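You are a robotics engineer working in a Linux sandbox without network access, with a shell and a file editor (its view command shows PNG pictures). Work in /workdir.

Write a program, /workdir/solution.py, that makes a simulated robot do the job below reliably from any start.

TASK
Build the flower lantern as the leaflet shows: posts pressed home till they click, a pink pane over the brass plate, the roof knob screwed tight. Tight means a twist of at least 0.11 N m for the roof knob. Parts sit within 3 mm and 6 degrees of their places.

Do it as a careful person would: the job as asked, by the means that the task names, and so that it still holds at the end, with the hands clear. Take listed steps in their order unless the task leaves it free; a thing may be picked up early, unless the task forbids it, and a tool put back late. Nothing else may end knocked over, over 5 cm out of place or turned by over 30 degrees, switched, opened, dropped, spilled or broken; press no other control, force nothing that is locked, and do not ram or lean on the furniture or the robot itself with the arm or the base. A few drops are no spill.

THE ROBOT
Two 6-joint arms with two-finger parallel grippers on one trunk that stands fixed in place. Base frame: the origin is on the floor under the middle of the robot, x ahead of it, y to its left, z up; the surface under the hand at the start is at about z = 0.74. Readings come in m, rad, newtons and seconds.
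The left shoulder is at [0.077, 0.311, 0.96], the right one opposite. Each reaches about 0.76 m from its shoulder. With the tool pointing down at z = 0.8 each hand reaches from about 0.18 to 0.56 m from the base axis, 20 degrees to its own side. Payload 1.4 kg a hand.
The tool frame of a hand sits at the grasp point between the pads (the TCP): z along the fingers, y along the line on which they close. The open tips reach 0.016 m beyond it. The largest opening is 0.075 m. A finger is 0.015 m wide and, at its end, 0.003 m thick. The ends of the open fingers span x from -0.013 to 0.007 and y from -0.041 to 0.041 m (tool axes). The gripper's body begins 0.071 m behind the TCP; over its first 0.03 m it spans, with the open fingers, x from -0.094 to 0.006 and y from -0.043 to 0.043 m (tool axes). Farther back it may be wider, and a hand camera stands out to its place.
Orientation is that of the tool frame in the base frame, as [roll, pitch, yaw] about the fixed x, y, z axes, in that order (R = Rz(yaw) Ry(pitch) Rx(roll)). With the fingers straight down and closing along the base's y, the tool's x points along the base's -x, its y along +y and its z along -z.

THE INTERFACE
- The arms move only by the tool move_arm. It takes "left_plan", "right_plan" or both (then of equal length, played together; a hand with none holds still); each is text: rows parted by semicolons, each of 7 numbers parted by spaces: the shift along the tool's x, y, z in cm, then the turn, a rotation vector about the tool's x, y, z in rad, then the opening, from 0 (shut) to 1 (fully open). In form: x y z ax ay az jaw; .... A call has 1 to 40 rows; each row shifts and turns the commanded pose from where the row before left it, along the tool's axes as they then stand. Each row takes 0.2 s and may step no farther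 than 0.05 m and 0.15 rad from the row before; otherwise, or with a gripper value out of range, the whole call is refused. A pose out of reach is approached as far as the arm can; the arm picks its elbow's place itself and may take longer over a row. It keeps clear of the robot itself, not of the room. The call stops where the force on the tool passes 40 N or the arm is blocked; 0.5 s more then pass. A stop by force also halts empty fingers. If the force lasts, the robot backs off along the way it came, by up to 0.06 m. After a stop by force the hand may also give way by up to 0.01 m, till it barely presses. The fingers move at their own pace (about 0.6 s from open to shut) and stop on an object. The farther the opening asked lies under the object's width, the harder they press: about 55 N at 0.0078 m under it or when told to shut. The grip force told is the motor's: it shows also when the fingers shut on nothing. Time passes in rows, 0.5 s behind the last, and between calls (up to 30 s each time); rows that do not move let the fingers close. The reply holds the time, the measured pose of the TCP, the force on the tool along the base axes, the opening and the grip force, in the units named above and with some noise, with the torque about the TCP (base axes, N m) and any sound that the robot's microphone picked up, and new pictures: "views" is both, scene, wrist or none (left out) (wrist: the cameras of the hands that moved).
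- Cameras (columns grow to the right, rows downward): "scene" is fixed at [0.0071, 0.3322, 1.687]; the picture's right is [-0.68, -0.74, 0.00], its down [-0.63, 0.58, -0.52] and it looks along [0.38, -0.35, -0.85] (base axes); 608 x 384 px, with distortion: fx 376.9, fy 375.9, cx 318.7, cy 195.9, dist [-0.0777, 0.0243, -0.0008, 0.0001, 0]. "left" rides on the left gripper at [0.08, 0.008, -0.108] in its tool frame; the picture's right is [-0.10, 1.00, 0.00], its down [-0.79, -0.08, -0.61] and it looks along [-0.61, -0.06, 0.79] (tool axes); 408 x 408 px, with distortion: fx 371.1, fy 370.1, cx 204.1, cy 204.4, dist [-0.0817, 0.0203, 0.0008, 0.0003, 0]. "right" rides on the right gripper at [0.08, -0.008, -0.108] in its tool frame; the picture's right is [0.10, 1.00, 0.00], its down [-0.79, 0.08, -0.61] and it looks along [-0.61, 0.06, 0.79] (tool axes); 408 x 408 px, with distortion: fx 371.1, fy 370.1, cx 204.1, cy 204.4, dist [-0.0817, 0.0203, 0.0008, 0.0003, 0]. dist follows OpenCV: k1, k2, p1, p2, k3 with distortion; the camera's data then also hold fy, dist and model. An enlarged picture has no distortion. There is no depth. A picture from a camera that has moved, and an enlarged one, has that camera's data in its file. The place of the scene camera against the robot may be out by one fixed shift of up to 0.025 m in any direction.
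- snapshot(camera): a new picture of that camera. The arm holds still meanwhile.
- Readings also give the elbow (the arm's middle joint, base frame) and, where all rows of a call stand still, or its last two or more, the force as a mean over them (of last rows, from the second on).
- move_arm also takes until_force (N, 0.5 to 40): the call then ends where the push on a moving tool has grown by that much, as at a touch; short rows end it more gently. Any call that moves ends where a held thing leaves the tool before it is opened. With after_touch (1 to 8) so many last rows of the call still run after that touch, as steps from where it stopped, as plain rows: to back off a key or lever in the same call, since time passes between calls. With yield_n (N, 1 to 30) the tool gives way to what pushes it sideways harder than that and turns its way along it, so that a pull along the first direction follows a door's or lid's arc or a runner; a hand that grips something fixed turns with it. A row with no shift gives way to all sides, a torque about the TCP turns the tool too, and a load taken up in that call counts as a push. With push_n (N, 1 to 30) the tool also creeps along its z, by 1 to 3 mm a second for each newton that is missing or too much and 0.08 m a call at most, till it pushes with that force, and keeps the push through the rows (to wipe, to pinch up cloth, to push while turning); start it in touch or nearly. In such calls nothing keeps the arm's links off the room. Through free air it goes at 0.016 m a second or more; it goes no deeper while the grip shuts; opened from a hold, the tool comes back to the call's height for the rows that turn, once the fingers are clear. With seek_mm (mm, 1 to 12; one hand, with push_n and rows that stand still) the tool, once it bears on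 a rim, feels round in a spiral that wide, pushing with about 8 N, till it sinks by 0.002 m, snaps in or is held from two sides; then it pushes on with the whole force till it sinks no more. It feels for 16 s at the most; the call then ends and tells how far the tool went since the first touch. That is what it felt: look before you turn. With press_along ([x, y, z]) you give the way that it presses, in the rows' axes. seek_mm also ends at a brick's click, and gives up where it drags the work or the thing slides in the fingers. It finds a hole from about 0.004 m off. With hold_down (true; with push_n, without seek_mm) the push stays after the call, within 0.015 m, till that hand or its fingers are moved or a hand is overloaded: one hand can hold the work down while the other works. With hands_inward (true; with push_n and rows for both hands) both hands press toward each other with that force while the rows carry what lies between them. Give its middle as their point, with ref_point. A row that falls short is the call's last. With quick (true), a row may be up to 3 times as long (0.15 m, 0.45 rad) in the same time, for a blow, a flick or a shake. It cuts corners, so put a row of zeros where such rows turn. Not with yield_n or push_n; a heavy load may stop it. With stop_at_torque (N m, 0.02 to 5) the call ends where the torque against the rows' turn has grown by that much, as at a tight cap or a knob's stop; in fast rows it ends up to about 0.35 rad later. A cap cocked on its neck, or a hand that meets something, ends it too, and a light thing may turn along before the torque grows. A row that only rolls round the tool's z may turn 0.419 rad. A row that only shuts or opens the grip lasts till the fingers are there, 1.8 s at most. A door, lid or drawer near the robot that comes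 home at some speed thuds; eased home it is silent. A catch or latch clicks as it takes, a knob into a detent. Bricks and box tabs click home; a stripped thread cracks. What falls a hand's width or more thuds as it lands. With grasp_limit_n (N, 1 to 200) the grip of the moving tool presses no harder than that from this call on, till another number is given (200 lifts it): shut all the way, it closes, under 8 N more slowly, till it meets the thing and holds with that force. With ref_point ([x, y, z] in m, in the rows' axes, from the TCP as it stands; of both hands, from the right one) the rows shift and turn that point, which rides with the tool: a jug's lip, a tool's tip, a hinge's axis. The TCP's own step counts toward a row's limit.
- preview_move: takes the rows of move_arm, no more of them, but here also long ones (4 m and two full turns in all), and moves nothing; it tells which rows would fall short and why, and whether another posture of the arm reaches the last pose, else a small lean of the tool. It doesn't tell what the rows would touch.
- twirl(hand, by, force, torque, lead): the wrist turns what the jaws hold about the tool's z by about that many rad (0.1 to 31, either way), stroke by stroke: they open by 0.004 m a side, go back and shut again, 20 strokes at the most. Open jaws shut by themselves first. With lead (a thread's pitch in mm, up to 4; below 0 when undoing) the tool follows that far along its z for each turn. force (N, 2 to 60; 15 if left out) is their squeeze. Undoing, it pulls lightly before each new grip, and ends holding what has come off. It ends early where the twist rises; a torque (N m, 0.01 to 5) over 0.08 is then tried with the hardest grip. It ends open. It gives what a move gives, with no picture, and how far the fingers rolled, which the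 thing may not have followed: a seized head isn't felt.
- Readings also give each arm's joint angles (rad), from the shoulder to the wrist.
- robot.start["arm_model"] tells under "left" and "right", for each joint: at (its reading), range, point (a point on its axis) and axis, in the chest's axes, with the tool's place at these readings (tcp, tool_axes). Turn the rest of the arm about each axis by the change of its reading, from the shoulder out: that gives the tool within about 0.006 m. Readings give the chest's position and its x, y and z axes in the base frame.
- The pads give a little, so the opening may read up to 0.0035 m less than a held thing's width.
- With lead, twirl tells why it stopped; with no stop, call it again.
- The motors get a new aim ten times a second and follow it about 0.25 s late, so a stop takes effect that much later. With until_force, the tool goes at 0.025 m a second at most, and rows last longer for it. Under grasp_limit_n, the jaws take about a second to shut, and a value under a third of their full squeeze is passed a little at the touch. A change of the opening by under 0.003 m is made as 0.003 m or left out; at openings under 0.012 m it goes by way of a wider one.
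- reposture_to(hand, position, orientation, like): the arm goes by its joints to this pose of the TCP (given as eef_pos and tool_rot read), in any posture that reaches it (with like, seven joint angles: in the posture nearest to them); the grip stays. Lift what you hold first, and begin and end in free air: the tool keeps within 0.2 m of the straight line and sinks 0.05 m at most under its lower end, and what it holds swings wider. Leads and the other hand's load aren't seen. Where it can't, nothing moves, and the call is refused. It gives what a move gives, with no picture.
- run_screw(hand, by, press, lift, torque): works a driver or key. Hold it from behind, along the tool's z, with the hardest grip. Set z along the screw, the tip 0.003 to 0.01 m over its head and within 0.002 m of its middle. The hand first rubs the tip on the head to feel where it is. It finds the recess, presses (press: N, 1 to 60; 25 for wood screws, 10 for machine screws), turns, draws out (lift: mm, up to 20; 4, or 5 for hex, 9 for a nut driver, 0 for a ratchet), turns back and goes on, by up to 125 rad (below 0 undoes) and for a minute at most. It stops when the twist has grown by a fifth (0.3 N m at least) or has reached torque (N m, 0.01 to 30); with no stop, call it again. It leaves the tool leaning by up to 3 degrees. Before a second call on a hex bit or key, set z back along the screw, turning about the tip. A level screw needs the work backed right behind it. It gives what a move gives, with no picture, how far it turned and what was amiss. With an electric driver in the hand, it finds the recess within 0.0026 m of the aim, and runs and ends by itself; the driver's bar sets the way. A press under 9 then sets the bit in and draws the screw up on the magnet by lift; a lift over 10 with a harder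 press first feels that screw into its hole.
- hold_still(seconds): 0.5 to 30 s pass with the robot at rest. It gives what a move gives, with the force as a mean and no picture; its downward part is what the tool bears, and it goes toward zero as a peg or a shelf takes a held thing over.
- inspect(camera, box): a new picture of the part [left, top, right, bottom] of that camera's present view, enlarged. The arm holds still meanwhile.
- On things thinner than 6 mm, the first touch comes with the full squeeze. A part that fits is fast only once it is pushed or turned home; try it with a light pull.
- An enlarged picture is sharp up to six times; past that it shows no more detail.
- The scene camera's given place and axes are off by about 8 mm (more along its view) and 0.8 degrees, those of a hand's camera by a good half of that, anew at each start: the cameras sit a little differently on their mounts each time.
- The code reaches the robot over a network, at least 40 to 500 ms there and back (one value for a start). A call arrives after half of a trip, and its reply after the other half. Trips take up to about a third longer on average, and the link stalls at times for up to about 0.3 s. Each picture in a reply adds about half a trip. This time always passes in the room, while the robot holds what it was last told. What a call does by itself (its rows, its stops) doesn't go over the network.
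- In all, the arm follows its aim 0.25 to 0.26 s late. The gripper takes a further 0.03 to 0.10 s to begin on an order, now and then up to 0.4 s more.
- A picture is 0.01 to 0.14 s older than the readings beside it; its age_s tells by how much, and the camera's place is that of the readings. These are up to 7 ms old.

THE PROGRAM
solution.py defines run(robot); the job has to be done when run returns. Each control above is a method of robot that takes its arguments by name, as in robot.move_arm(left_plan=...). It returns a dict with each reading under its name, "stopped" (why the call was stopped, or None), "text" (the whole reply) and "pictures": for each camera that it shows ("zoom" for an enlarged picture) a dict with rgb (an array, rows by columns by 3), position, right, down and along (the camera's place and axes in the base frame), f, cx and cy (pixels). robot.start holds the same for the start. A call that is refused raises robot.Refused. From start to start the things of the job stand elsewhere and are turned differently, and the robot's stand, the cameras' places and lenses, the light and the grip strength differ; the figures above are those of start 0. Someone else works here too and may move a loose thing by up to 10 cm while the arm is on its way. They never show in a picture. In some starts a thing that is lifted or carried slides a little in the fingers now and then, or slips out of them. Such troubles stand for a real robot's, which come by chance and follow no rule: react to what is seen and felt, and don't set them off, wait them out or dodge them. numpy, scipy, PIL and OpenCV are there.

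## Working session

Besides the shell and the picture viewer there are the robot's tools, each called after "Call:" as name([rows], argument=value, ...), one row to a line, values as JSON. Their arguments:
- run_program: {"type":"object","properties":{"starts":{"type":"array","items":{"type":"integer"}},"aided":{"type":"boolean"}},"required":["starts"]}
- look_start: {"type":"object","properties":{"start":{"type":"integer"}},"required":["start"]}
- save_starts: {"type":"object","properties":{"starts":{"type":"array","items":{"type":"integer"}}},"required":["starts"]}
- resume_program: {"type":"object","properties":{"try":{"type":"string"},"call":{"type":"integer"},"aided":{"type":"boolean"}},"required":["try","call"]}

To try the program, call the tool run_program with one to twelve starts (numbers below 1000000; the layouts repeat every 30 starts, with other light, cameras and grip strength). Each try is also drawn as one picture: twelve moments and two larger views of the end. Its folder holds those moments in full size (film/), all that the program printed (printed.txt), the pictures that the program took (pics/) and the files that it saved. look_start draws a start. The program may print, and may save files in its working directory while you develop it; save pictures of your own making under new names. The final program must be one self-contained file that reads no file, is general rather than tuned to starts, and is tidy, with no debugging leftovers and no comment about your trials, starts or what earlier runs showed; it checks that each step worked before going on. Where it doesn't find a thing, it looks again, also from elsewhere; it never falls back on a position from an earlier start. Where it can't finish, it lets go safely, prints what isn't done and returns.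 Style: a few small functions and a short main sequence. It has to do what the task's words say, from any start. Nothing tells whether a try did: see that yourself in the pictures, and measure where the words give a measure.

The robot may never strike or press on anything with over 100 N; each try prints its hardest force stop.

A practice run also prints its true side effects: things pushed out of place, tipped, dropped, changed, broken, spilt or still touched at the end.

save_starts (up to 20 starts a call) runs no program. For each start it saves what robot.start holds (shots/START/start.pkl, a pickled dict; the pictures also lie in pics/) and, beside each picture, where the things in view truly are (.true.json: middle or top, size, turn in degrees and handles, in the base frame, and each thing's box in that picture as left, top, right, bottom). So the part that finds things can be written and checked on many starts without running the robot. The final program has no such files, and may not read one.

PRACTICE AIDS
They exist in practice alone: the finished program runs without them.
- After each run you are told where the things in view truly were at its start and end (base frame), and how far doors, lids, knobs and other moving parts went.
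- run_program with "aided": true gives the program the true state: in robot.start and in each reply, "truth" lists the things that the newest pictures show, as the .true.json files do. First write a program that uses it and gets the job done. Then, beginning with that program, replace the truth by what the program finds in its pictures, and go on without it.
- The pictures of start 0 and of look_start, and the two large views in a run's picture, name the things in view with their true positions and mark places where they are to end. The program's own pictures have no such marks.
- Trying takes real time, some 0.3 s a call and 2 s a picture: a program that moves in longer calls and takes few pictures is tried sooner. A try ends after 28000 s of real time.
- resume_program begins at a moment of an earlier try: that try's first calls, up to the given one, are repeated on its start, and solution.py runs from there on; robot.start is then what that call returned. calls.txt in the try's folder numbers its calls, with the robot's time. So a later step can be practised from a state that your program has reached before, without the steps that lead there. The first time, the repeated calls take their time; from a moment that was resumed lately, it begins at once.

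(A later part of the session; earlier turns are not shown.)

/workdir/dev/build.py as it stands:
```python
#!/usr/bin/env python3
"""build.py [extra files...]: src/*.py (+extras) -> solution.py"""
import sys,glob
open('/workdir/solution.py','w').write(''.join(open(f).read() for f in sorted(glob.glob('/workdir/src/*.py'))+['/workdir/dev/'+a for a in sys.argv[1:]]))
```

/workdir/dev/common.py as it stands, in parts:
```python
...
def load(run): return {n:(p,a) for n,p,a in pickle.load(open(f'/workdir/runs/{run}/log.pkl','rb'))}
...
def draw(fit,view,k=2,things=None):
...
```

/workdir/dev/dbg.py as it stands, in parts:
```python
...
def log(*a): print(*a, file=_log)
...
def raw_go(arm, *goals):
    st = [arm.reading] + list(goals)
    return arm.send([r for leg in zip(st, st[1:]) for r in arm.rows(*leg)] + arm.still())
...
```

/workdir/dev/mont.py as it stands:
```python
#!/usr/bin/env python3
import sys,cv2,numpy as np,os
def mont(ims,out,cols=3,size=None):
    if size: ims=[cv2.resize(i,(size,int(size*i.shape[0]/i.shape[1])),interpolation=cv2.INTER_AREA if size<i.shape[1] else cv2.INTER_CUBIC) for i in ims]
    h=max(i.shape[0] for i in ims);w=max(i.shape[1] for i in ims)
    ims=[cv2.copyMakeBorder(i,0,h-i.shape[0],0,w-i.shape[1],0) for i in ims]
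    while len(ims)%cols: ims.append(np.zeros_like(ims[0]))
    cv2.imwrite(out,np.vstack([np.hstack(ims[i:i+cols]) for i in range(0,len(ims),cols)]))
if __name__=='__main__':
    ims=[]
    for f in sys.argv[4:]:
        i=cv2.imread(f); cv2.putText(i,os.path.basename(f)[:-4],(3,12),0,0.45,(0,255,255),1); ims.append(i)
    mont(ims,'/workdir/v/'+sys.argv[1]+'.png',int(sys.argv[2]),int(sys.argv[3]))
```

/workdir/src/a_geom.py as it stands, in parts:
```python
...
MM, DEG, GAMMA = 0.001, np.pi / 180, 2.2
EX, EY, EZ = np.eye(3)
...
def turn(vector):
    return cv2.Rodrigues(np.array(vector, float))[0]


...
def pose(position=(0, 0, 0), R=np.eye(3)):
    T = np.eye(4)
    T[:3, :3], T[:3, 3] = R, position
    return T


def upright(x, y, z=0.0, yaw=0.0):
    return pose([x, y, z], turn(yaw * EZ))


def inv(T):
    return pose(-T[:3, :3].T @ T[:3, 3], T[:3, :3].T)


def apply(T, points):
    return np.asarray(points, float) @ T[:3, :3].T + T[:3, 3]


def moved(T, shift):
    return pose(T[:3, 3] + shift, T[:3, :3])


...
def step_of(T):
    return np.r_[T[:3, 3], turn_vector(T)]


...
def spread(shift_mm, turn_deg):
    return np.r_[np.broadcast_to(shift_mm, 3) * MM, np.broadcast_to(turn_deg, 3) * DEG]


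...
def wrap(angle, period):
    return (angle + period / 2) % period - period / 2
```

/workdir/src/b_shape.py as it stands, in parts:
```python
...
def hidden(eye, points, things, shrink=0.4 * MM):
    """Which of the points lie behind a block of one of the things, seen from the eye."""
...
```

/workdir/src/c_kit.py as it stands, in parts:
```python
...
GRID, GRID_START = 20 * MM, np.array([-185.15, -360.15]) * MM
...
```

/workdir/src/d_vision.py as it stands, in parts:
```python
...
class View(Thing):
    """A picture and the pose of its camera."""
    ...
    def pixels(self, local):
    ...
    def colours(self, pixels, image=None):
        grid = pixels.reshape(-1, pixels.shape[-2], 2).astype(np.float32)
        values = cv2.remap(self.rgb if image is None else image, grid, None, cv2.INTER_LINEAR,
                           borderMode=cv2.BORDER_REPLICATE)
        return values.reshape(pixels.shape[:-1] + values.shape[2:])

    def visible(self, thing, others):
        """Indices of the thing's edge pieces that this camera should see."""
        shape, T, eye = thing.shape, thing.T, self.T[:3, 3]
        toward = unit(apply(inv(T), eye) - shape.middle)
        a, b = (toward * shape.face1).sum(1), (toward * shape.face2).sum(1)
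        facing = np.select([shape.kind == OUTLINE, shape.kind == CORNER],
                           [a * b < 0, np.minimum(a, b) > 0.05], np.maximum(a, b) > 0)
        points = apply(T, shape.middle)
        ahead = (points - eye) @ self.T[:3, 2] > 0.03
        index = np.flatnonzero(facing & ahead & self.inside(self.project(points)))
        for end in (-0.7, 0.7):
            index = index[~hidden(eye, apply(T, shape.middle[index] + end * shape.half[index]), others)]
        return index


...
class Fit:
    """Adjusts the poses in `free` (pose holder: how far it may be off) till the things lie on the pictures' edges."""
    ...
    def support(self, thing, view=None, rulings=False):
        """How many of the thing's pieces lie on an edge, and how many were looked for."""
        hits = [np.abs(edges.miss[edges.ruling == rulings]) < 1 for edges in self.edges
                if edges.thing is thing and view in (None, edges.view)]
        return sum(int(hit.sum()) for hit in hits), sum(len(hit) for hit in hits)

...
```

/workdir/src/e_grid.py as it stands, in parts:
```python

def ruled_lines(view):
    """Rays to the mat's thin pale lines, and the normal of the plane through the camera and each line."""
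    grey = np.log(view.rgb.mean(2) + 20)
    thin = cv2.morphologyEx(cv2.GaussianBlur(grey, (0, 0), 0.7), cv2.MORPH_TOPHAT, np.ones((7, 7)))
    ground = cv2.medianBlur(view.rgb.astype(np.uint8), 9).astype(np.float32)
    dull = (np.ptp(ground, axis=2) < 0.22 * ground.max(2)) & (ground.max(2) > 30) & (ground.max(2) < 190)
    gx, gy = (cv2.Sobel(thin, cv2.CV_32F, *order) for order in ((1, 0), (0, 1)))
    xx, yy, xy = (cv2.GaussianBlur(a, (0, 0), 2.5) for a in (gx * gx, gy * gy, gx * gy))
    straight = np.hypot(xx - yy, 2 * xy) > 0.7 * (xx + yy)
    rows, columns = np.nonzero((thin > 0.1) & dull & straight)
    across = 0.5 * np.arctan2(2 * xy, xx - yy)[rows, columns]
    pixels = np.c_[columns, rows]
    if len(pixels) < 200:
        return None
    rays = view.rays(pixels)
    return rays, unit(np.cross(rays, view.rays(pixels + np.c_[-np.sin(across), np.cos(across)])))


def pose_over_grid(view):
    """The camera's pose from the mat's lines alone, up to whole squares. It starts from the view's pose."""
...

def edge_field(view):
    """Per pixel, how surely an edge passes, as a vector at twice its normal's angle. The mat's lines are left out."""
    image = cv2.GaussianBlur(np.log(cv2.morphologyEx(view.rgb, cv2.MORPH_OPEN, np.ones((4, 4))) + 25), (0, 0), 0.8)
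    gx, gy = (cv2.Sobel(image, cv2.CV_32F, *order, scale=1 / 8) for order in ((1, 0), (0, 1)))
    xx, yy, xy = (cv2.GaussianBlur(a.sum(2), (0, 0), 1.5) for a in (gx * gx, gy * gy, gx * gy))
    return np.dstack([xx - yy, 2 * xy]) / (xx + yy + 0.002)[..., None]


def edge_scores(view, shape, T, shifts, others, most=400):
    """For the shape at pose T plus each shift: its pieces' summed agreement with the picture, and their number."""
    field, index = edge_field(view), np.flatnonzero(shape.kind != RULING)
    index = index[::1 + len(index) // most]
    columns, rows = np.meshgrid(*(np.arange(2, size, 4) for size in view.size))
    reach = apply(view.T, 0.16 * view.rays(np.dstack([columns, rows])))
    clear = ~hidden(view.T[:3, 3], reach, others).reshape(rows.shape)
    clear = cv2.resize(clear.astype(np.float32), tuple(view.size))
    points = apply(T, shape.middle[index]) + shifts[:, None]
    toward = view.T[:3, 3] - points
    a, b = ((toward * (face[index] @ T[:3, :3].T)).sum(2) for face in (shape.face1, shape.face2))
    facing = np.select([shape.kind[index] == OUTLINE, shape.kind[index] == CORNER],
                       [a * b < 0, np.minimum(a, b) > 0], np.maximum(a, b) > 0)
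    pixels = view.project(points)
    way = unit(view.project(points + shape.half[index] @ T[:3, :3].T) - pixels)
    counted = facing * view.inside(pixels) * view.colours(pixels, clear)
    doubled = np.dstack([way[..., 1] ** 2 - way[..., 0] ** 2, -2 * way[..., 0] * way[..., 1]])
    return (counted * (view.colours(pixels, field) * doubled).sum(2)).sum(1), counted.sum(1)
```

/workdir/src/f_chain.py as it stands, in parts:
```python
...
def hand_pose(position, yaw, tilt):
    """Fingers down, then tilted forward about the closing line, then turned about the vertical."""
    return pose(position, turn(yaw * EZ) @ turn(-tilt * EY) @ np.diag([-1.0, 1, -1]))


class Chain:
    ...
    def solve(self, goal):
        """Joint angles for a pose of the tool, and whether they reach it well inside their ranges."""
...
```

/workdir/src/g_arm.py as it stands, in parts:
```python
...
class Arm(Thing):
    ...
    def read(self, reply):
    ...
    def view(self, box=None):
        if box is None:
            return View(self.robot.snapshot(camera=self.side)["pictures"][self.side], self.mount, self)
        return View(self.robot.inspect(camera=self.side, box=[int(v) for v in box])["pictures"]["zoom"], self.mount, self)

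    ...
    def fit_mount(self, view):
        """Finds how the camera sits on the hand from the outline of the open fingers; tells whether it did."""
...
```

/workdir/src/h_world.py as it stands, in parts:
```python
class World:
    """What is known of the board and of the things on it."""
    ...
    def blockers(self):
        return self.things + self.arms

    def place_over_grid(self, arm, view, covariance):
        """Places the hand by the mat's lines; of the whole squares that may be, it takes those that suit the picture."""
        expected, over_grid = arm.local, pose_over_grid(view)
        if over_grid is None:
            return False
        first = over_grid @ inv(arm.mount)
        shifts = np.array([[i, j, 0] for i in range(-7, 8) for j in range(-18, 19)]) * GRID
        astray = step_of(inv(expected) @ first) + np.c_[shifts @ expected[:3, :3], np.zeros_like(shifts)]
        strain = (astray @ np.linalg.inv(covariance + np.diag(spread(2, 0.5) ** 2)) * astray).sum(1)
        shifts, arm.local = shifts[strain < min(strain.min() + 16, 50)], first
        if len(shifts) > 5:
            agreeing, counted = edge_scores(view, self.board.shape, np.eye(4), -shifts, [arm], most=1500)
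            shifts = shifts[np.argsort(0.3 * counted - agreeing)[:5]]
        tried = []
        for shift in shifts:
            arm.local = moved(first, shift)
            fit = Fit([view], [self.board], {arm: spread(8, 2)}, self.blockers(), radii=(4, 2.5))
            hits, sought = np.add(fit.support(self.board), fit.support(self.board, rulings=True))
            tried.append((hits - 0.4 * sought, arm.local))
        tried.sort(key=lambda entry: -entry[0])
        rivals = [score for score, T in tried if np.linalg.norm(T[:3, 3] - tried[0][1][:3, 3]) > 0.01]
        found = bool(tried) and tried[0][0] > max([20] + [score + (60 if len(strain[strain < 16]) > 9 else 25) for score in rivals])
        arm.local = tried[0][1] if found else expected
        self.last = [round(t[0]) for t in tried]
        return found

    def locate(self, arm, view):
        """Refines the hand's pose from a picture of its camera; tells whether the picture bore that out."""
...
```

```bash
cd /workdir && cat runs/011_start0/log.txt; dev/mont.py a 7 220 runs/011_start0/*z.jpg
```

```text
boot left False
boot right False
boot left False
boot right False
cup 0 False [ 1.53 -0.1  -2.07  0.03 -0.2   0.37] [0. 0. 0. 0. 0. 0.]
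cup 1 False [ 1.7  -2.38  2.24  0.26  0.37 -0.69] [0. 0. 0. 0. 0. 0.]
cup 2 False [ 0.63 -0.68 -0.72  0.62 -0.08  0.75] [0. 0. 0. 0. 0. 0.]
cup 3 no reach
frame 0 False [ 0.47  2.1   0.39  0.13 -0.49 -0.6 ] [0. 0. 0. 0. 0. 0.]
frame 1 False [-0.57 -1.16 -2.23  0.24  0.95  0.21] [0. 0. 0. 0. 0. 0.]
frame 2 False [-0.27 -1.04  0.45  0.74 -0.08  0.13] [0. 0. 0. 0. 0. 0.]
frame 3 no reach
post 0 no reach
post 1 False [ 1.23  3.36  0.29 -0.59 -0.02 -0.58] [0. 0. 0. 0. 0. 0.]
post 2 False [ 1.77 -1.68 -0.41  0.23  0.6   0.81] [0. 0. 0. 0. 0. 0.]
post 3 False [ 1.73  0.2  -0.23 -0.77  0.34 -0.4 ] [0. 0. 0. 0. 0. 0.]
postfoot 0 no reach
postfoot 1 True [-0.51  0.09 -1.84 -0.42 -0.43  0.1 ] [ 75.63  67.27 -15.83  -0.36  -0.11  -0.89]
postfoot 2 True [ 0.69 -0.46 -0.3   0.69  0.33  0.66] [-0.53  1.07  1.89 -0.23 -0.38 -0.13]
postfoot 3 True [ 0.93 -1.42 -0.75 -0.61  0.7  -0.13] [ 2.54  3.38  1.22 -0.11  0.2   0.02]
candle 0 True [-2.06  2.9   0.75 -0.4  -0.09 -0.2 ] [18.61 96.18  3.78  1.96  0.94 -1.37]
candle 1 False [ 1.4  -1.96 -2.88  0.28  0.43 -0.23] [0. 0. 0. 0. 0. 0.]
candle 2 False [-0.91 -0.8  -0.75  0.44 -0.    0.5 ] [0. 0. 0. 0. 0. 0.]
candle 3 no reach
roof 0 True [ 1.83  1.33  0.82 -0.06 -0.44 -0.54] [ 3.11  2.53 -0.03 -0.99 -0.17 -0.08]
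roof 1 True [-0.84 -0.46 -0.02  0.15  0.73 -0.15] [ 1.62 -1.41  0.02 -0.28  0.6   0.11]
roof 2 True [-0.11 -1.97 -0.84  0.78  0.17  0.54] [ 0.94  1.28 -1.12 -0.15  0.09 -0.02]
roof 3 no reach
boss 0 True [ 0.63  1.6   0.6   0.05 -0.16 -0.48] [-0.39 -0.25 -0.12 -0.17 -0.28  0.13]
boss 1 True [ 1.19  0.3  -0.04  0.16  0.81 -0.23] [ 1.07  0.69 -0.17 -0.24  0.3  -0.02]
boss 2 True [-0.22 -2.29 -0.91  0.88  0.08  0.32] [-0.07  0.52 -0.36  0.04  0.03 -0.05]
boss 3 no reach
knob 0 no reach
knob 1 True [ 0.6  -0.46 -0.24 -0.37 -0.22 -0.49] [-3.19 -1.63  7.63 -0.21  0.22 -0.55]
knob 2 True [0.65 3.02 0.29 0.35 0.55 1.1 ] [ 1.57  3.51 -4.01  0.21  0.27 -0.  ]
knob 3 True [ 0.35 -2.87 -0.03 -0.9   0.07 -0.36] [ 0.16 -0.74 -0.21  0.16  0.21  0.16]
pane 0 no reach
pane 1 True [-0.92 -0.6  -1.42 -0.17 -0.68 -0.  ] [ 2.02 -0.57 -2.89 -0.12 -0.    0.1 ]
pane 2 True [-0.03 -0.    1.01 -0.18  0.14  0.64] [ 0.15  1.49 -1.51  0.4  -0.07  0.01]
pane 3 True [ 0.78 -1.04 -0.06 -0.61  0.18 -0.1 ] [ 0.22 -1.11 -0.06  0.11  0.02  0.25]
base 0 no reach
base 1 True [-1.07  0.14 -0.87 -0.26 -0.33 -0.45] [ 0.53 -1.49 -0.49  0.21 -0.22  0.05]
base 2 True [-0.94  1.12  1.11 -0.08  0.09  0.55] [ 0.5  -0.12 -0.43  0.39  0.2  -0.1 ]
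base 3 True [ 0.4   1.9  -0.75 -0.71  0.53 -0.21] [ 1.1   0.01  1.22  0.33  0.04 -0.28]
socket 0 no reach
socket 1 True [-2.53 -1.55 -0.96 -0.24 -0.72  0.16] [-0.34 -0.67 -0.53  0.11 -0.03  0.03]
socket 2 True [ 0.34  0.93  1.73 -0.34  0.11  0.68] [ 0.05 -0.15  0.14  0.29  0.16 -0.01]
socket 3 True [-0.9   0.7   0.51 -0.91  0.26 -0.05] [ 0.77 -0.06  0.34  0.08  0.08 -0.17]
```

View /workdir/v/a.png

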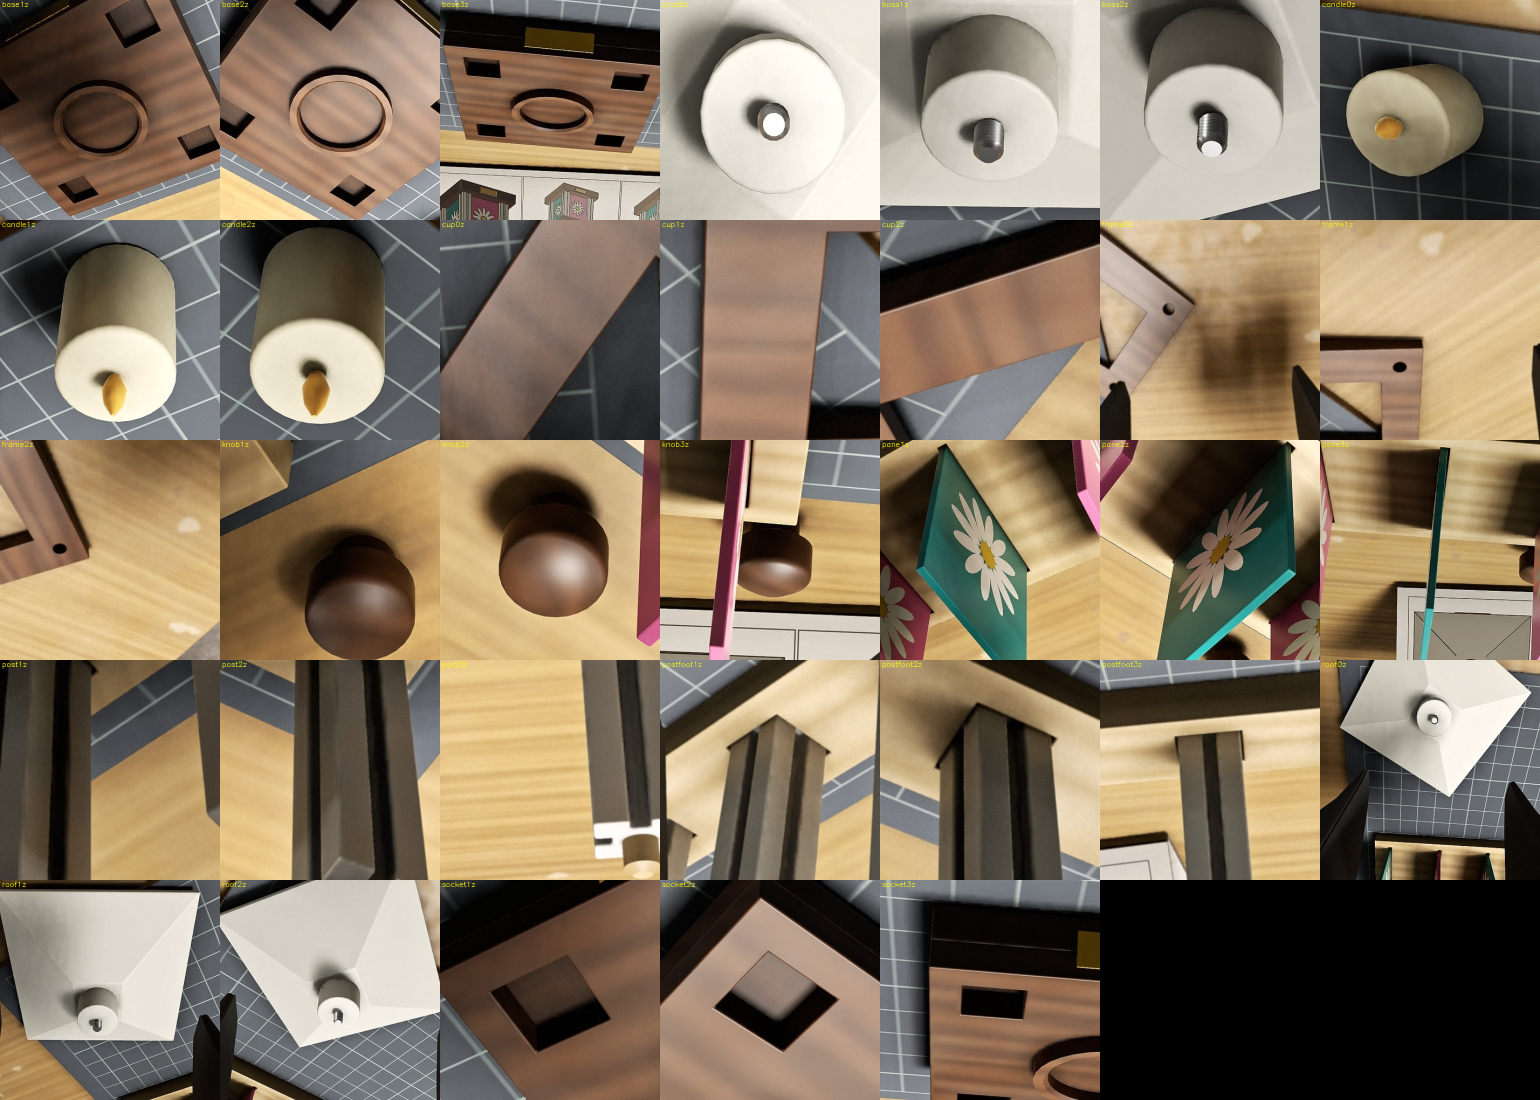

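```bash
cd /workdir && df -h . | tail -1; du -sh runs/011_start0; ls runs/011_start0/pics | head -8; ls runs/011_start0/pics | wc -l; head -c 600 runs/011_start0/calls.txt; cat runs/011_start0/pics/$(ls runs/011_start0/pics | grep zoom | grep json | head -1)
```

```text
/dev/vda        252G  1.8G   80G   3% /
57M	runs/011_start0
000_left.json
000_left.png
000_right.json
000_right.png
000_scene.json
000_scene.png
005_left.json
005_left.png
146
1 1.2 s move_arm
2 2.4 s move_arm
3 5.2 s move_arm
4 5.3 s snapshot
5 8.5 s move_arm
6 11.3 s move_arm
7 11.4 s snapshot
8 14.6 s move_arm
9 17.4 s move_arm
10 17.5 s snapshot
11 20.7 s move_arm
12 23.5 s move_arm
13 23.6 s snapshot
14 26.8 s move_arm
15 29.4 s move_arm
16 29.5 s snapshot
17 29.9 s inspect
18 32.2 s move_arm
19 32.2 s snapshot
20 32.7 s inspect
21 36.0 s move_arm
22 36.0 s snapshot
23 36.5 s inspect
24 39.0 s move_arm
25 39.1 s snapshot
26 39.3 s inspect
27 41.5 s move_arm
28 41.6 s snapshot
29 42.0 s inspect
30 45.3 s move_arm
31 45.4 s snapshot
32 45.6 s inspect
33 48.8 s mo{"position": [0.3511, 0.2575, 1.0301], "right": [0.1032, 0.9945, -0.0177], "down": [0.8795, -0.0829, 0.4686], "along": [0.4646, -0.0639, -0.8833], "f": 1755.6, "cx": 233.4, "cy": 834.3, "age_s": 0.102}
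```

```bash
cd /workdir && cat >> dev/dbg.py <<'E'
class Recorder:
    def __init__(self, robot):
        self.r, self.Refused, self.start, self.f, self.n = robot, robot.Refused, robot.start, open('rec.pkl', 'wb'), 0
        self.put('start', {}, robot.start)
    def put(self, name, kw, reply):
        d = dict(reply); d['pictures'] = {c: {**p, 'rgb': cv2.imencode('.png', np.ascontiguousarray(p['rgb']), [16, 1])[1]} for c, p in (reply.get('pictures') or {}).items()}
        pickle.dump((name, kw, d), self.f); self.f.flush()
    def __getattr__(self, name):
        def call(**kw):
            reply = getattr(self.r, name)(**kw); self.put(name, kw, reply); self.n += 1; return reply
        return call
E
cat >> dev/common.py <<'E'
def records(run):
    out=[]
    with open(glob.glob(f'/workdir/runs/{run}*/rec.pkl')[0],'rb') as f:
        while True:
            try: out.append(pickle.load(f))
            except Exception: return out
def unpack(d):
    d=dict(d); d['pictures']={c:{**p,'rgb':cv2.imdecode(p['rgb'],1)} for c,p in d['pictures'].items()}; return d
class Diverged(BaseException): pass
class Replay:
    class Refused(Exception): pass
    def __init__(self,run): self.rec=records(run); self.start=unpack(self.rec[0][2]); self.n=0
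    def __getattr__(self,name):
        def call(**kw):
            self.n+=1
            if self.n>=len(self.rec) or self.rec[self.n][0]!=name: raise Diverged(self.n,name)
            return unpack(self.rec[self.n][2])
        return call
E
cat > dev/x4.py <<'E'
def run(robot):
    robot = Recorder(robot)
    W = World(robot)
    for arm in W.arms: raw_go(arm, hand_pose([0.25, arm.sign * 0.42, 0.99], 0, 0))
    for arm in W.arms:
        s = arm.sign
        for x, y, z, yaw, tilt in [(.28, .1, .98, 0, -5), (.26, -.0, .98, -15, -5), (.26, .24, .99, 0, -8), (.26, .46, .99, 0, -8), (.42, .46, .96, -20, 5), (.44, .3, .96, -10, 5), (.44, .12, .96, -10, 10)]:
            raw_go(arm, hand_pose([x, s * y, z], s * yaw * DEG, tilt * DEG)); arm.view()
        raw_go(arm, hand_pose([0.25, arm.sign * 0.42, 0.99], 0, 0))
E
cd dev && ./build.py dbg.py x4.py
```

```text
(no output)
```

Call:
run_program(starts=[0,10])

```text
start 0: the program ran to its end; ended at 42 s after 32 calls; force stops 0; side effects: none; picture: runs/012_start0/film.png
truly, at the start (base frame, m): candle cup middle [0.41, 0.149, 0.758], turned -1.0 degrees; battery candle middle [0.332, -0.229, 0.778], turned -48.0 degrees; flower pane middle [0.536, -0.252, 0.797], turned 0.0 degrees; flower pane middle [0.536, -0.312, 0.797], turned 0.0 degrees; flower pane middle [0.536, -0.432, 0.797], turned 0.0 degrees; flower pane middle [0.536, -0.372, 0.797], turned 0.0 degrees; top frame middle [0.419, 0.28, 0.753], turned 48.0 degrees; lantern roof middle [0.338, -0.39, 0.783], turned -120.0 degrees; lantern post middle [0.553, 0.23, 0.807], turned -90.0 degrees; lantern post middle [0.553, 0.17, 0.807], turned -90.0 degrees; lantern post middle [0.553, 0.11, 0.807], turned -90.0 degrees;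 lantern post middle [0.553, 0.05, 0.807], turned -90.0 degrees; roof knob middle [0.627, -0.238, 0.754], turned -126.0 degrees
truly, at the end (base frame, m): candle cup middle [0.41, 0.149, 0.758], turned -1.0 degrees; battery candle middle [0.332, -0.229, 0.778], turned -48.0 degrees; flower pane middle [0.536, -0.252, 0.797], turned 0.0 degrees; flower pane middle [0.536, -0.312, 0.797], turned 0.0 degrees; flower pane middle [0.536, -0.432, 0.797], turned 0.0 degrees; flower pane middle [0.536, -0.372, 0.797], turned 0.0 degrees; top frame middle [0.419, 0.28, 0.753], turned 48.0 degrees; lantern roof middle [0.338, -0.39, 0.783], turned -120.0 degrees; lantern post middle [0.553, 0.23, 0.807], turned -90.0 degrees; lantern post middle [0.553, 0.17, 0.807], turned -90.0 degrees; lantern post middle [0.553, 0.11, 0.807], turned -90.0 degrees; lantern post middle [0.553, 0.05, 0.807], turned -90.0 degrees; roof knob middle [0.627, -0.238, 0.754], turned -126.0 degrees; work board middle [0.448, -0.1, 0.753], turned -90.0 degrees

start 10: the program ran to its end; ended at 49 s after 32 calls; force stops 0; side effects: none; picture: runs/012_start10/film.png
truly, at the start (base frame, m): candle cup middle [0.288, -0.077, 0.758], turned -70.0 degrees; battery candle middle [0.418, 0.143, 0.778], turned 136.0 degrees; flower pane middle [0.486, -0.252, 0.797], turned 0.0 degrees; flower pane middle [0.486, -0.312, 0.797], turned 0.0 degrees; flower pane middle [0.486, -0.432, 0.797], turned 0.0 degrees; flower pane middle [0.486, -0.372, 0.797], turned 0.0 degrees; top frame middle [0.304, 0.139, 0.753], turned 91.0 degrees; lantern roof middle [0.323, -0.273, 0.783], turned 143.0 degrees; lantern post middle [0.503, 0.23, 0.807], turned -90.0 degrees;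 lantern post middle [0.503, 0.17, 0.807], turned -90.0 degrees; lantern post middle [0.503, 0.11, 0.807], turned -90.0 degrees; lantern post middle [0.503, 0.05, 0.807], turned -90.0 degrees; roof knob middle [0.593, -0.188, 0.754], turned 170.0 degrees
truly, at the end (base frame, m): battery candle middle [0.418, 0.143, 0.778], turned 136.0 degrees; flower pane middle [0.486, -0.252, 0.797], turned 0.0 degrees; flower pane middle [0.486, -0.312, 0.797], turned 0.0 degrees; flower pane middle [0.486, -0.432, 0.797], turned 0.0 degrees; flower pane middle [0.486, -0.372, 0.797], turned 0.0 degrees; top frame middle [0.304, 0.139, 0.753], turned 91.0 degrees; lantern roof middle [0.323, -0.273, 0.783], turned 143.0 degrees; lantern post middle [0.503, 0.23, 0.807], turned -90.0 degrees; lantern post middle [0.503, 0.17, 0.807], turned -90.0 degrees; lantern post middle [0.503, 0.11, 0.807], turned -90.0 degrees; lantern post middle [0.503, 0.05, 0.807], turned -90.0 degrees; roof knob middle [0.593, -0.188, 0.754], turned 170.0 degrees; work board middle [0.398, -0.1, 0.753], turned -90.0 degrees; lantern base middle [0.443, -0.1, 0.763], turned -90.0 degrees
```

```bash
cd /workdir && cat > dev/t11.py <<'E'
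from common import *
def survey_views(run):
    R=Replay(run); W=World(R); out=[]
    for name,kw,d in R.rec[1:]:
        if name=='move_arm': last=d
        if name=='snapshot': out.append((W.arms[kw['camera']=='right'],last,unpack(d)['pictures'][kw['camera']]))
    return W,out
if __name__=='__main__':
  ims=[]
  for run in sys.argv[1:]:
    W,vs=survey_views(run); seen=set()
    for arm,rep,pic in vs:
        arm.read(rep); v=View(pic,arm.mount,arm)
        if arm not in seen: print('mount',arm.fit_mount(v)); seen.add(arm)
        T0=arm.T; W.last=None; ok=W.locate(arm,v); print(arm.side,ok,W.last,step_of(inv(T0)@arm.T)/spread(1,1))
        ims.append(pic['rgb'][...,::-1])
  mont(ims,'/workdir/v/a.png',7,220)
E
cd dev; python3 t11.py 012_start0 012_start10
```

```text
mount True
left False [250, 230, 216, 216, 210] [0. 0. 0. 0. 0. 0.]
left True [334, 213, 165, 156, 148] [46.64 90.16  3.89 -0.76 -0.82 -1.34]
left False [] [0. 0. 0. 0. 0. 0.]
left False [] [0. 0. 0. 0. 0. 0.]
left False [] [0. 0. 0. 0. 0. 0.]
left True [89, 63, 26, 6, 0] [-3.37 -2.7  -1.41  0.89 -0.22  0.29]
left True None [ 0.72 -0.33 -0.84  0.03  0.27 -0.03]
mount True
right False [136, 132, 120, 105, 88] [0. 0. 0. 0. 0. 0.]
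right False [287, 249, 241, 238, 237] [0. 0. 0. 0. 0. 0.]
right True [193, 116, 95, 86, 70] [20.18 97.95  0.92  1.12  1.39 -1.3 ]
right False [] [0. 0. 0. 0. 0. 0.]
right True [148, 106, 96, 32] [ 3.69  1.52 -2.11 -0.66  0.4   0.12]
right True None [ 1.48  2.15 -0.24  0.03  0.03 -0.26]
right True None [ 2.08  0.94  0.84  0.37  0.47 -0.26]
mount True
left True [229, 166, 107, 106, 101] [-27.43 100.17  -2.35  -0.42  -0.53   0.63]
left True [130, -40] [ 0.05 -0.57  1.87 -0.13  0.07 -0.01]
left True None [ 0.01 -1.7  -0.34  0.57 -0.01 -0.21]
left True None [-0.25 -0.4  -0.72  0.78 -0.21  0.12]
left True None [ 2.97  1.27 -1.75  0.11  0.07 -0.11]
left True None [ 1.19 -0.67 -3.13  0.08  0.02  0.16]
left True None [ 1.06 -0.67 -1.84 -0.25  0.18  0.14]
mount True
right True [293, 161, 120, 108, 89] [-25.98 106.15  -2.26  -1.32  -2.22   3.04]
right True [246, 200, 155] [2.64 0.34 2.22 0.33 0.26 0.09]
right True None [-2.62  0.69  0.15 -0.71 -0.22  0.07]
right True None [ 0.82  1.26 -0.13 -0.71 -0.09  0.11]
right True None [ 0.89 -0.27 -2.4   0.18  0.24  0.26]
right True None [ 0.51 -0.21 -1.68 -0.14  0.06  0.03]
right True None [ 0.66 -0.15 -0.27  0.11  0.33 -0.08]
```

View /workdir/v/a.png

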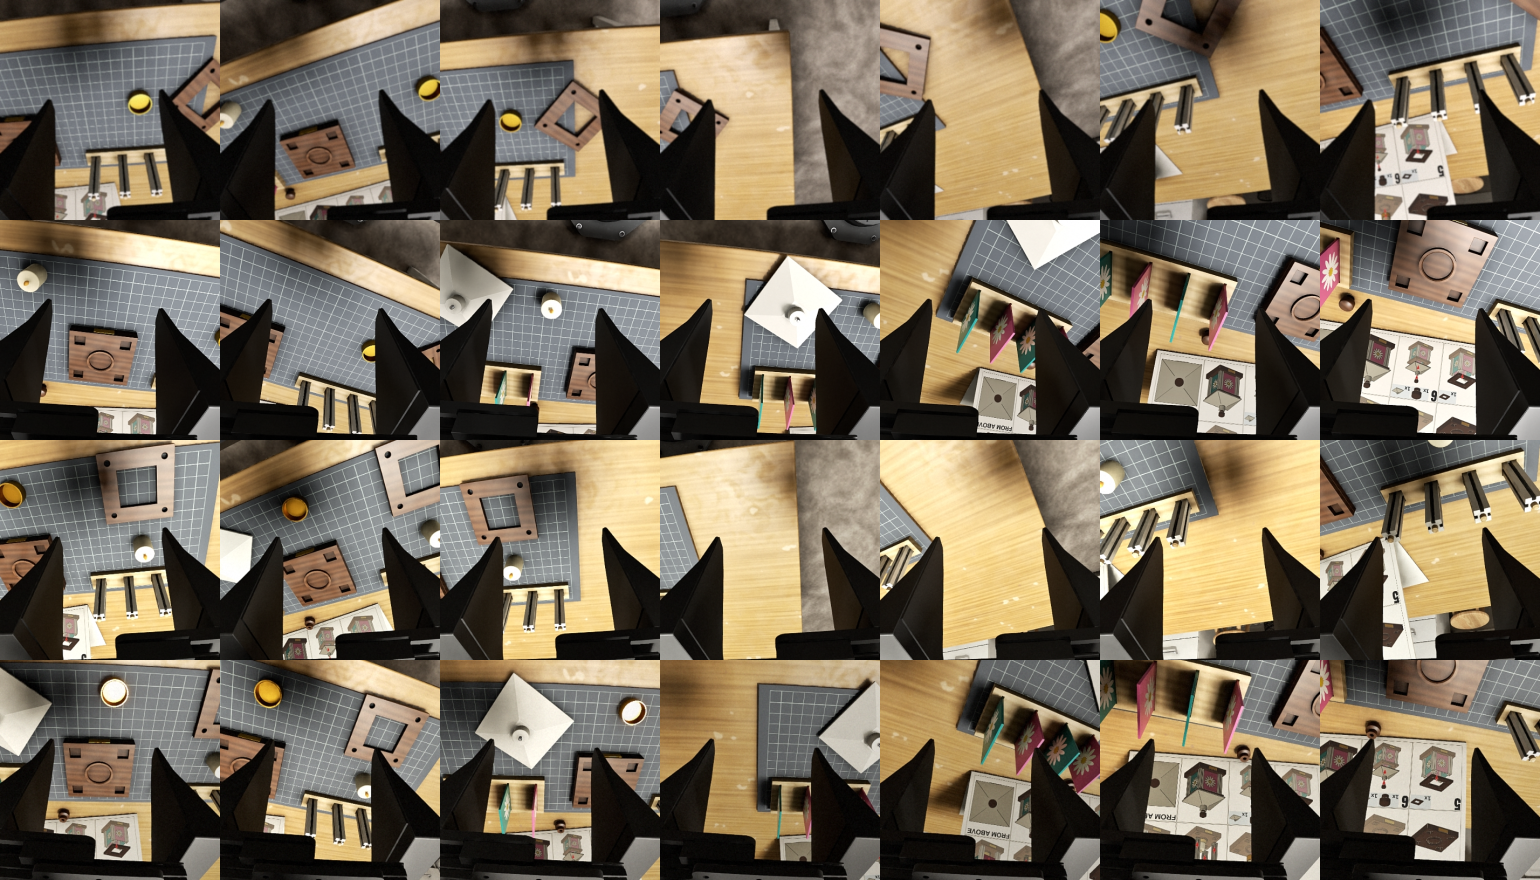

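```bash
cd /workdir/dev && cat > t12.py <<'E'
from t11 import *
W,vs=survey_views('012_start0')
for arm in W.arms: arm.calibration.board=upright(-.493,.1,-.748)
seen=set(); ims=[]
for i,(arm,rep,pic) in enumerate(vs):
    arm.read(rep); v=View(pic,arm.mount,arm)
    if arm not in seen: arm.fit_mount(v); seen.add(arm)
    g=pose_over_grid(v); L=ruled_lines(v)
    print(i,None if g is None else (step_of(inv(v.T)@g)/spread(1,1), len(L[0])))
    if i in(0,2,3,7,8):
        im=gam(v.rgb)[...,::-1].copy()
        if L is not None:
            px=v.pixels(L[0]).round().astype(int); im[px[:,1],px[:,0]]=(0,0,255)
        ims.append(im)
        if g is not None:
            arm.local=g@inv(arm.mount); f=Fit([v],[W.board],{arm:spread(8,2)},W.blockers(),radii=(4,2.5)); ims.append(draw(f,v,1)); print('   ',step_of(inv(g)@v.T)/spread(1,1),f.support(W.board),f.support(W.board,rulings=True))
mont(ims,'/workdir/v/a.png',5,310)
E
python3 t12.py
```

```text
0 (array([ 3.39,  1.48,  2.12, -0.39,  0.5 , -1.61]), 6840)
    [-6.57 -1.75 -1.73 -0.38  0.83  0.98] (135, 166) (322, 352)
1 (array([-8.01,  0.99,  1.92, -0.41,  2.08, -0.83]), 5737)
2 (array([  8.74, -15.96,  25.38, -10.57,   3.24,  -1.69]), 3993)
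    [-5.06  2.18 -1.03  0.24  0.67  0.58] (42, 105) (67, 228)
3 (array([ -5.86, -19.75,  23.39, -10.73,   2.22,  -2.4 ]), 371)
    [-2.53  2.68  1.6   0.71  0.26 -0.09] (10, 25) (5, 27)
4 (array([ -0.71,  17.79,  -4.23,  14.79, -11.52, -10.33]), 739)
5 (array([ 3.96, -4.89,  2.33, -0.4 , -0.13, -2.3 ]), 3446)
6 (array([ 2.46,  2.95,  0.32,  0.55,  0.52, -1.8 ]), 6606)
7 (array([-1.1 , -1.73, -1.13,  2.62,  1.78, -0.06]), 4908)
    [14.61  0.66 -2.31 -0.01 -1.85 -1.41] (77, 292) (122, 256)
8 (array([ 2.6 ,  3.24,  9.29, -0.13,  0.27, -0.26]), 4982)
    [11.9   6.24 -0.6   1.2  -1.28 -2.28] (120, 147) (319, 327)
9 (array([-1.77, -3.97, -1.1 ,  2.72,  2.86,  0.67]), 3101)
10 (array([  0.61, -10.83,   8.81,   2.37,   5.08,   2.05]), 1233)
11 (array([-0.67,  6.18,  8.32, -0.04, -0.03,  1.  ]), 3323)
12 (array([-0.87,  6.63,  7.39,  2.27,  2.87,  2.19]), 4396)
13 (array([-0.18,  2.75,  7.44,  2.3 ,  1.69,  0.98]), 3597)
```

View /workdir/v/a.png

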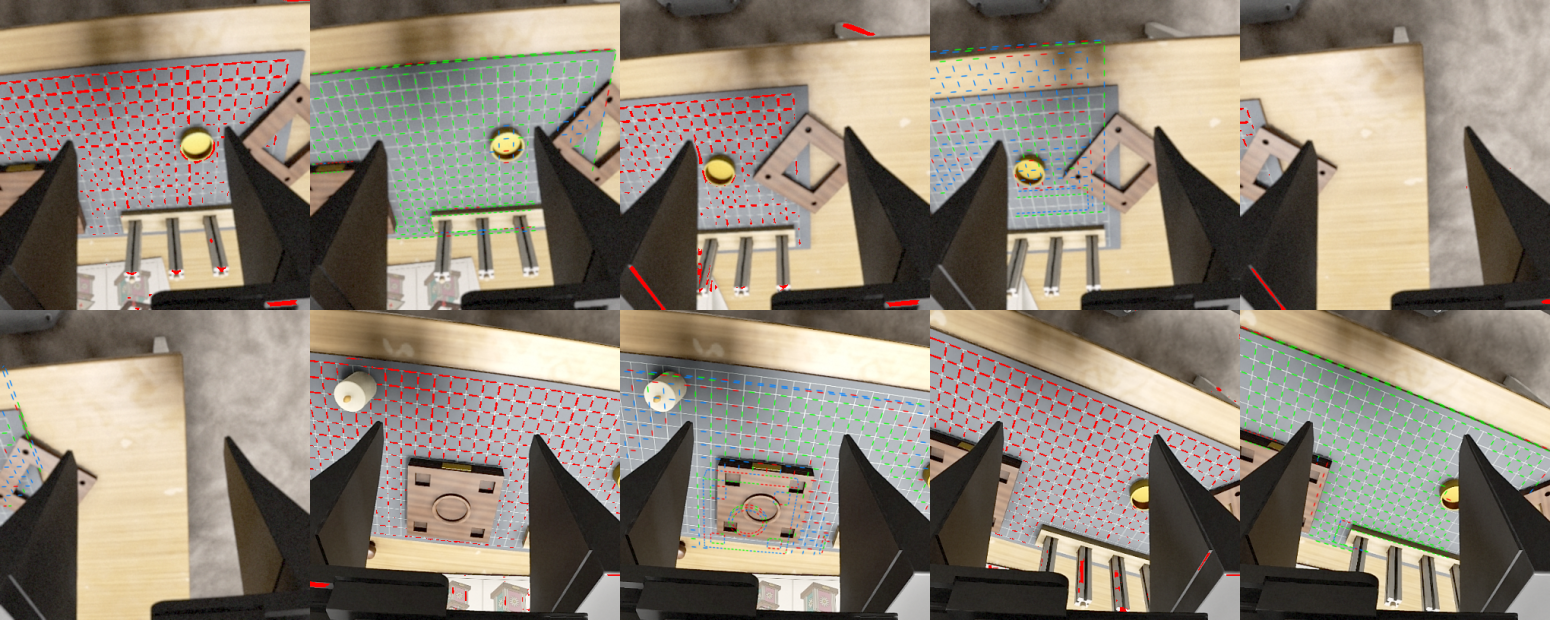

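```bash
cd /workdir && python3 - <<'E'
s=open('src/e_grid.py').read()
i=s.index('def ruled_lines'); j=s.index('def edge_field')
s=s[:i]+'''def ruled_lines(view, others):
    """Pixels on the mat's thin pale lines, and the way that the line runs at each."""
    grey = np.log(view.rgb.mean(2) + 20)
    thin = cv2.morphologyEx(cv2.GaussianBlur(grey, (0, 0), 0.7), cv2.MORPH_TOPHAT, np.ones((7, 7)))
    ground = cv2.medianBlur(view.rgb.astype(np.uint8), 9).astype(np.float32)
    dull = (np.ptp(ground, axis=2) < 0.25 * ground.max(2)) & (ground.max(2) > 30) & (ground.max(2) < 200)
    gx, gy = (cv2.Sobel(thin, cv2.CV_32F, *order) for order in ((1, 0), (0, 1)))
    xx, yy, xy = (cv2.GaussianBlur(a, (0, 0), 2) for a in (gx * gx, gy * gy, gx * gy))
    straight = np.hypot(xx - yy, 2 * xy) > 0.6 * (xx + yy)
    rows, columns = np.nonzero((thin > 0.08) & dull & straight & (view.clear(others) > 0.5))
    across = 0.5 * np.arctan2(2 * xy, xx - yy)[rows, columns]
    return np.c_[columns, rows], np.c_[-np.sin(across), np.cos(across)]


def on_level(T, rays, height=0.0):
    """Where the rays of a camera at pose T meet a level plane."""
    rays = rays @ T[:3, :3].T
    return T[:3, 3] + rays * (T[2, 3] - height) / np.maximum(-rays[:, 2:], 0.05)


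def pose_over_grid(view, others):
    """The camera's pose from the mat's lines alone, up to whole squares: first from a small patch, then from all."""
    pixels, ways = ruled_lines(view, others)
    if len(pixels) < 400:
        return None
    T, rays = view.T, view.rays(pixels)
    points = on_level(T, rays)
    axis = np.abs(on_level(T, view.rays(pixels + ways)) - points)[:, :2].argmin(1)
    pick, distance = (np.arange(len(axis)), axis), np.linalg.norm(points - np.median(points, 0), axis=1)
    waves = np.exp(2j * np.pi * (points[pick] - GRID_START[axis]) / GRID - (distance / 0.05) ** 2)
    T = moved(T, [*(-np.angle(waves[axis == i].sum()) / (2 * np.pi) * GRID for i in (0, 1)), 0])
    for radius in np.geomspace(0.04, 0.4, 16):
        points = on_level(T, rays)
        reach, miss = points - T[:3, 3], wrap(GRID_START[axis] - points[pick], GRID)
        normal = np.eye(3)[axis] - np.outer(reach[pick] / reach[:, 2], EZ)
        J = np.c_[normal, np.cross(reach, normal)]
        weight = np.exp(-(distance / radius) ** 2) / (1 + (miss / 0.003) ** 2) ** 2 / 0.005 ** 2
        step = np.linalg.solve(J.T @ (weight[:, None] * J) + np.diag(spread([30, 30, 8], 2) ** -2), J.T @ (weight * miss))
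        T = pose(T[:3, 3] + step[:3], turn(step[3:]) @ T[:3, :3])
    return T


'''+s[j:]
i=s.index('    columns, rows = np.meshgrid'); j=s.index('    points = apply(T, shape.middle[index])')
s=s[:i]+s[j:]
s=s.replace("view.colours(pixels, clear)","view.colours(pixels, view.clear(others))")
open('src/e_grid.py','w').write(s)
s=open('src/d_vision.py').read()
s=s.replace('''    def visible(self, thing, others):''','''    def clear(self, hands):
        """A picture that is 1 where the hands leave the view free."""
        columns, rows = np.meshgrid(*(np.arange(2, size, 4) for size in self.size))
        reach = apply(self.T, 0.16 * self.rays(np.dstack([columns, rows])))
        free = ~hidden(self.T[:3, 3], reach, hands).reshape(rows.shape)
        return cv2.resize(free.astype(np.float32), tuple(self.size))

    def visible(self, thing, others):''')
open('src/d_vision.py','w').write(s)
s=open('src/h_world.py').read()
s=s.replace("pose_over_grid(view)","pose_over_grid(view, [arm])")
open('src/h_world.py','w').write(s)
E
cd dev; sed -i 's/g=pose_over_grid(v); L=ruled_lines(v)/g=pose_over_grid(v,[arm]); L=ruled_lines(v,[arm])/; s/px=v.pixels(L\[0\]).round().astype(int)/px=L[0]/' t12.py; python3 t12.py;  python3 t11.py 012_start0 012_start10
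```

```text
0 (array([-3.26,  0.  ,  0.62, -0.73,  1.34, -0.62]), 9858)
    [-0.02 -0.1  -0.16 -0.02  0.01 -0.01] (136, 166) (322, 352)
1 (array([-3.88, -0.29,  1.02, -0.58,  1.45, -0.57]), 8285)
2 (array([-2.81,  0.34, -0.39, -0.69,  1.19, -0.86]), 4999)
    [ 0.71 -0.51  0.53 -0.08 -0.11 -0.  ] (112, 124) (188, 229)
3 None
4 (array([-8.06, -3.66, -5.79, -0.59,  1.93, -1.1 ]), 513)
5 (array([-3.86,  0.21, -1.92, -0.21,  0.92, -0.67]), 3945)
6 (array([-4.53,  0.03, -2.  , -0.17,  1.24, -0.54]), 8872)
7 (array([16.95,  6.24,  4.27,  0.94, -0.74, -2.37]), 6760)
    [ 0.25 -0.32 -0.16 -0.06 -0.03 -0.02] (150, 311) (270, 287)
8 (array([14.15,  9.64,  8.76,  1.1 , -0.97, -2.53]), 6995)
    [ 0.46 -0.17 -0.16 -0.03 -0.06 -0.02] (115, 142) (321, 328)
9 (array([-1.81,  6.39,  0.45,  1.52, -0.04, -1.64]), 4555)
10 (array([-21.28,   5.87,  -0.4 ,   1.55,   1.89,  -0.62]), 1868)
11 (array([-8.38, 16.59, 11.79,  1.36,  1.59, -0.24]), 4470)
12 (array([-3.29,  6.32,  0.43,  2.27,  1.2 , -1.08]), 5891)
13 (array([10.25, 20.31, 19.32,  2.07,  0.16, -2.11]), 4829)
mount True
left False [251, 230, 217, 216, 214] [0. 0. 0. 0. 0. 0.]
left True [334, 213, 168, 165, 148] [46.64 90.16  3.89 -0.76 -0.82 -1.34]
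left True [159, 71, 65, 59] [-4.07 -0.1  -1.62  0.71 -0.33 -0.01]
left False None [0. 0. 0. 0. 0. 0.]
left True None [ 2.03  0.8  -1.52  0.41  0.08 -0.18]
left True None [ 1.64 -0.91 -1.77  0.19  0.02  0.34]
left True None [ 1.41 -0.64 -1.17 -0.09  0.25  0.08]
mount True
right True [305, 191, 187, 171, 147] [18.86 95.67  2.45  2.13  0.68 -1.44]
right True [286, 179] [-1.27 -0.18  1.22  0.35  0.13  0.03]
right True None [-0.42  1.36  0.07 -0.65  0.07  0.15]
right True None [-0.15  0.49 -0.71 -0.7  -0.31 -0.1 ]
right True None [ 1.54  0.7  -3.37  0.02  0.37  0.19]
right True None [ 1.21  1.05 -1.6   0.    0.01 -0.12]
right True None [ 1.13  0.26 -1.25  0.12  0.27 -0.11]
mount True
left False [238, 193, 188, 186, 169] [0. 0. 0. 0. 0. 0.]
left True [269, 160, 142, 135, 112] [ -1.86 102.85   1.54  -0.56  -0.44   0.61]
left True [147, 106, 85, 84] [-0.19 -0.18 -2.73  0.68 -0.25 -0.2 ]
left True None [-0.32 -0.24 -0.78  0.76 -0.22  0.14]
left True None [ 2.98  1.25 -1.78  0.13  0.08 -0.1 ]
left True None [ 1.19 -0.65 -3.12  0.08  0.02  0.17]
left True None [ 1.07 -0.65 -1.76 -0.25  0.17  0.15]
mount True
right True [290, 168, 143, 124, 109] [-25.98 106.15  -2.26  -1.32  -2.22   3.04]
right True [249, 150] [2.64 0.33 2.22 0.33 0.26 0.09]
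right True None [-2.62  0.69  0.15 -0.71 -0.22  0.07]
right True None [ 0.83  1.26 -0.13 -0.71 -0.09  0.11]
right True None [ 0.92 -0.27 -2.39  0.17  0.23  0.26]
right True None [ 0.51 -0.2  -1.68 -0.14  0.06  0.02]
right True None [ 0.65 -0.14 -0.27  0.11  0.33 -0.08]
```

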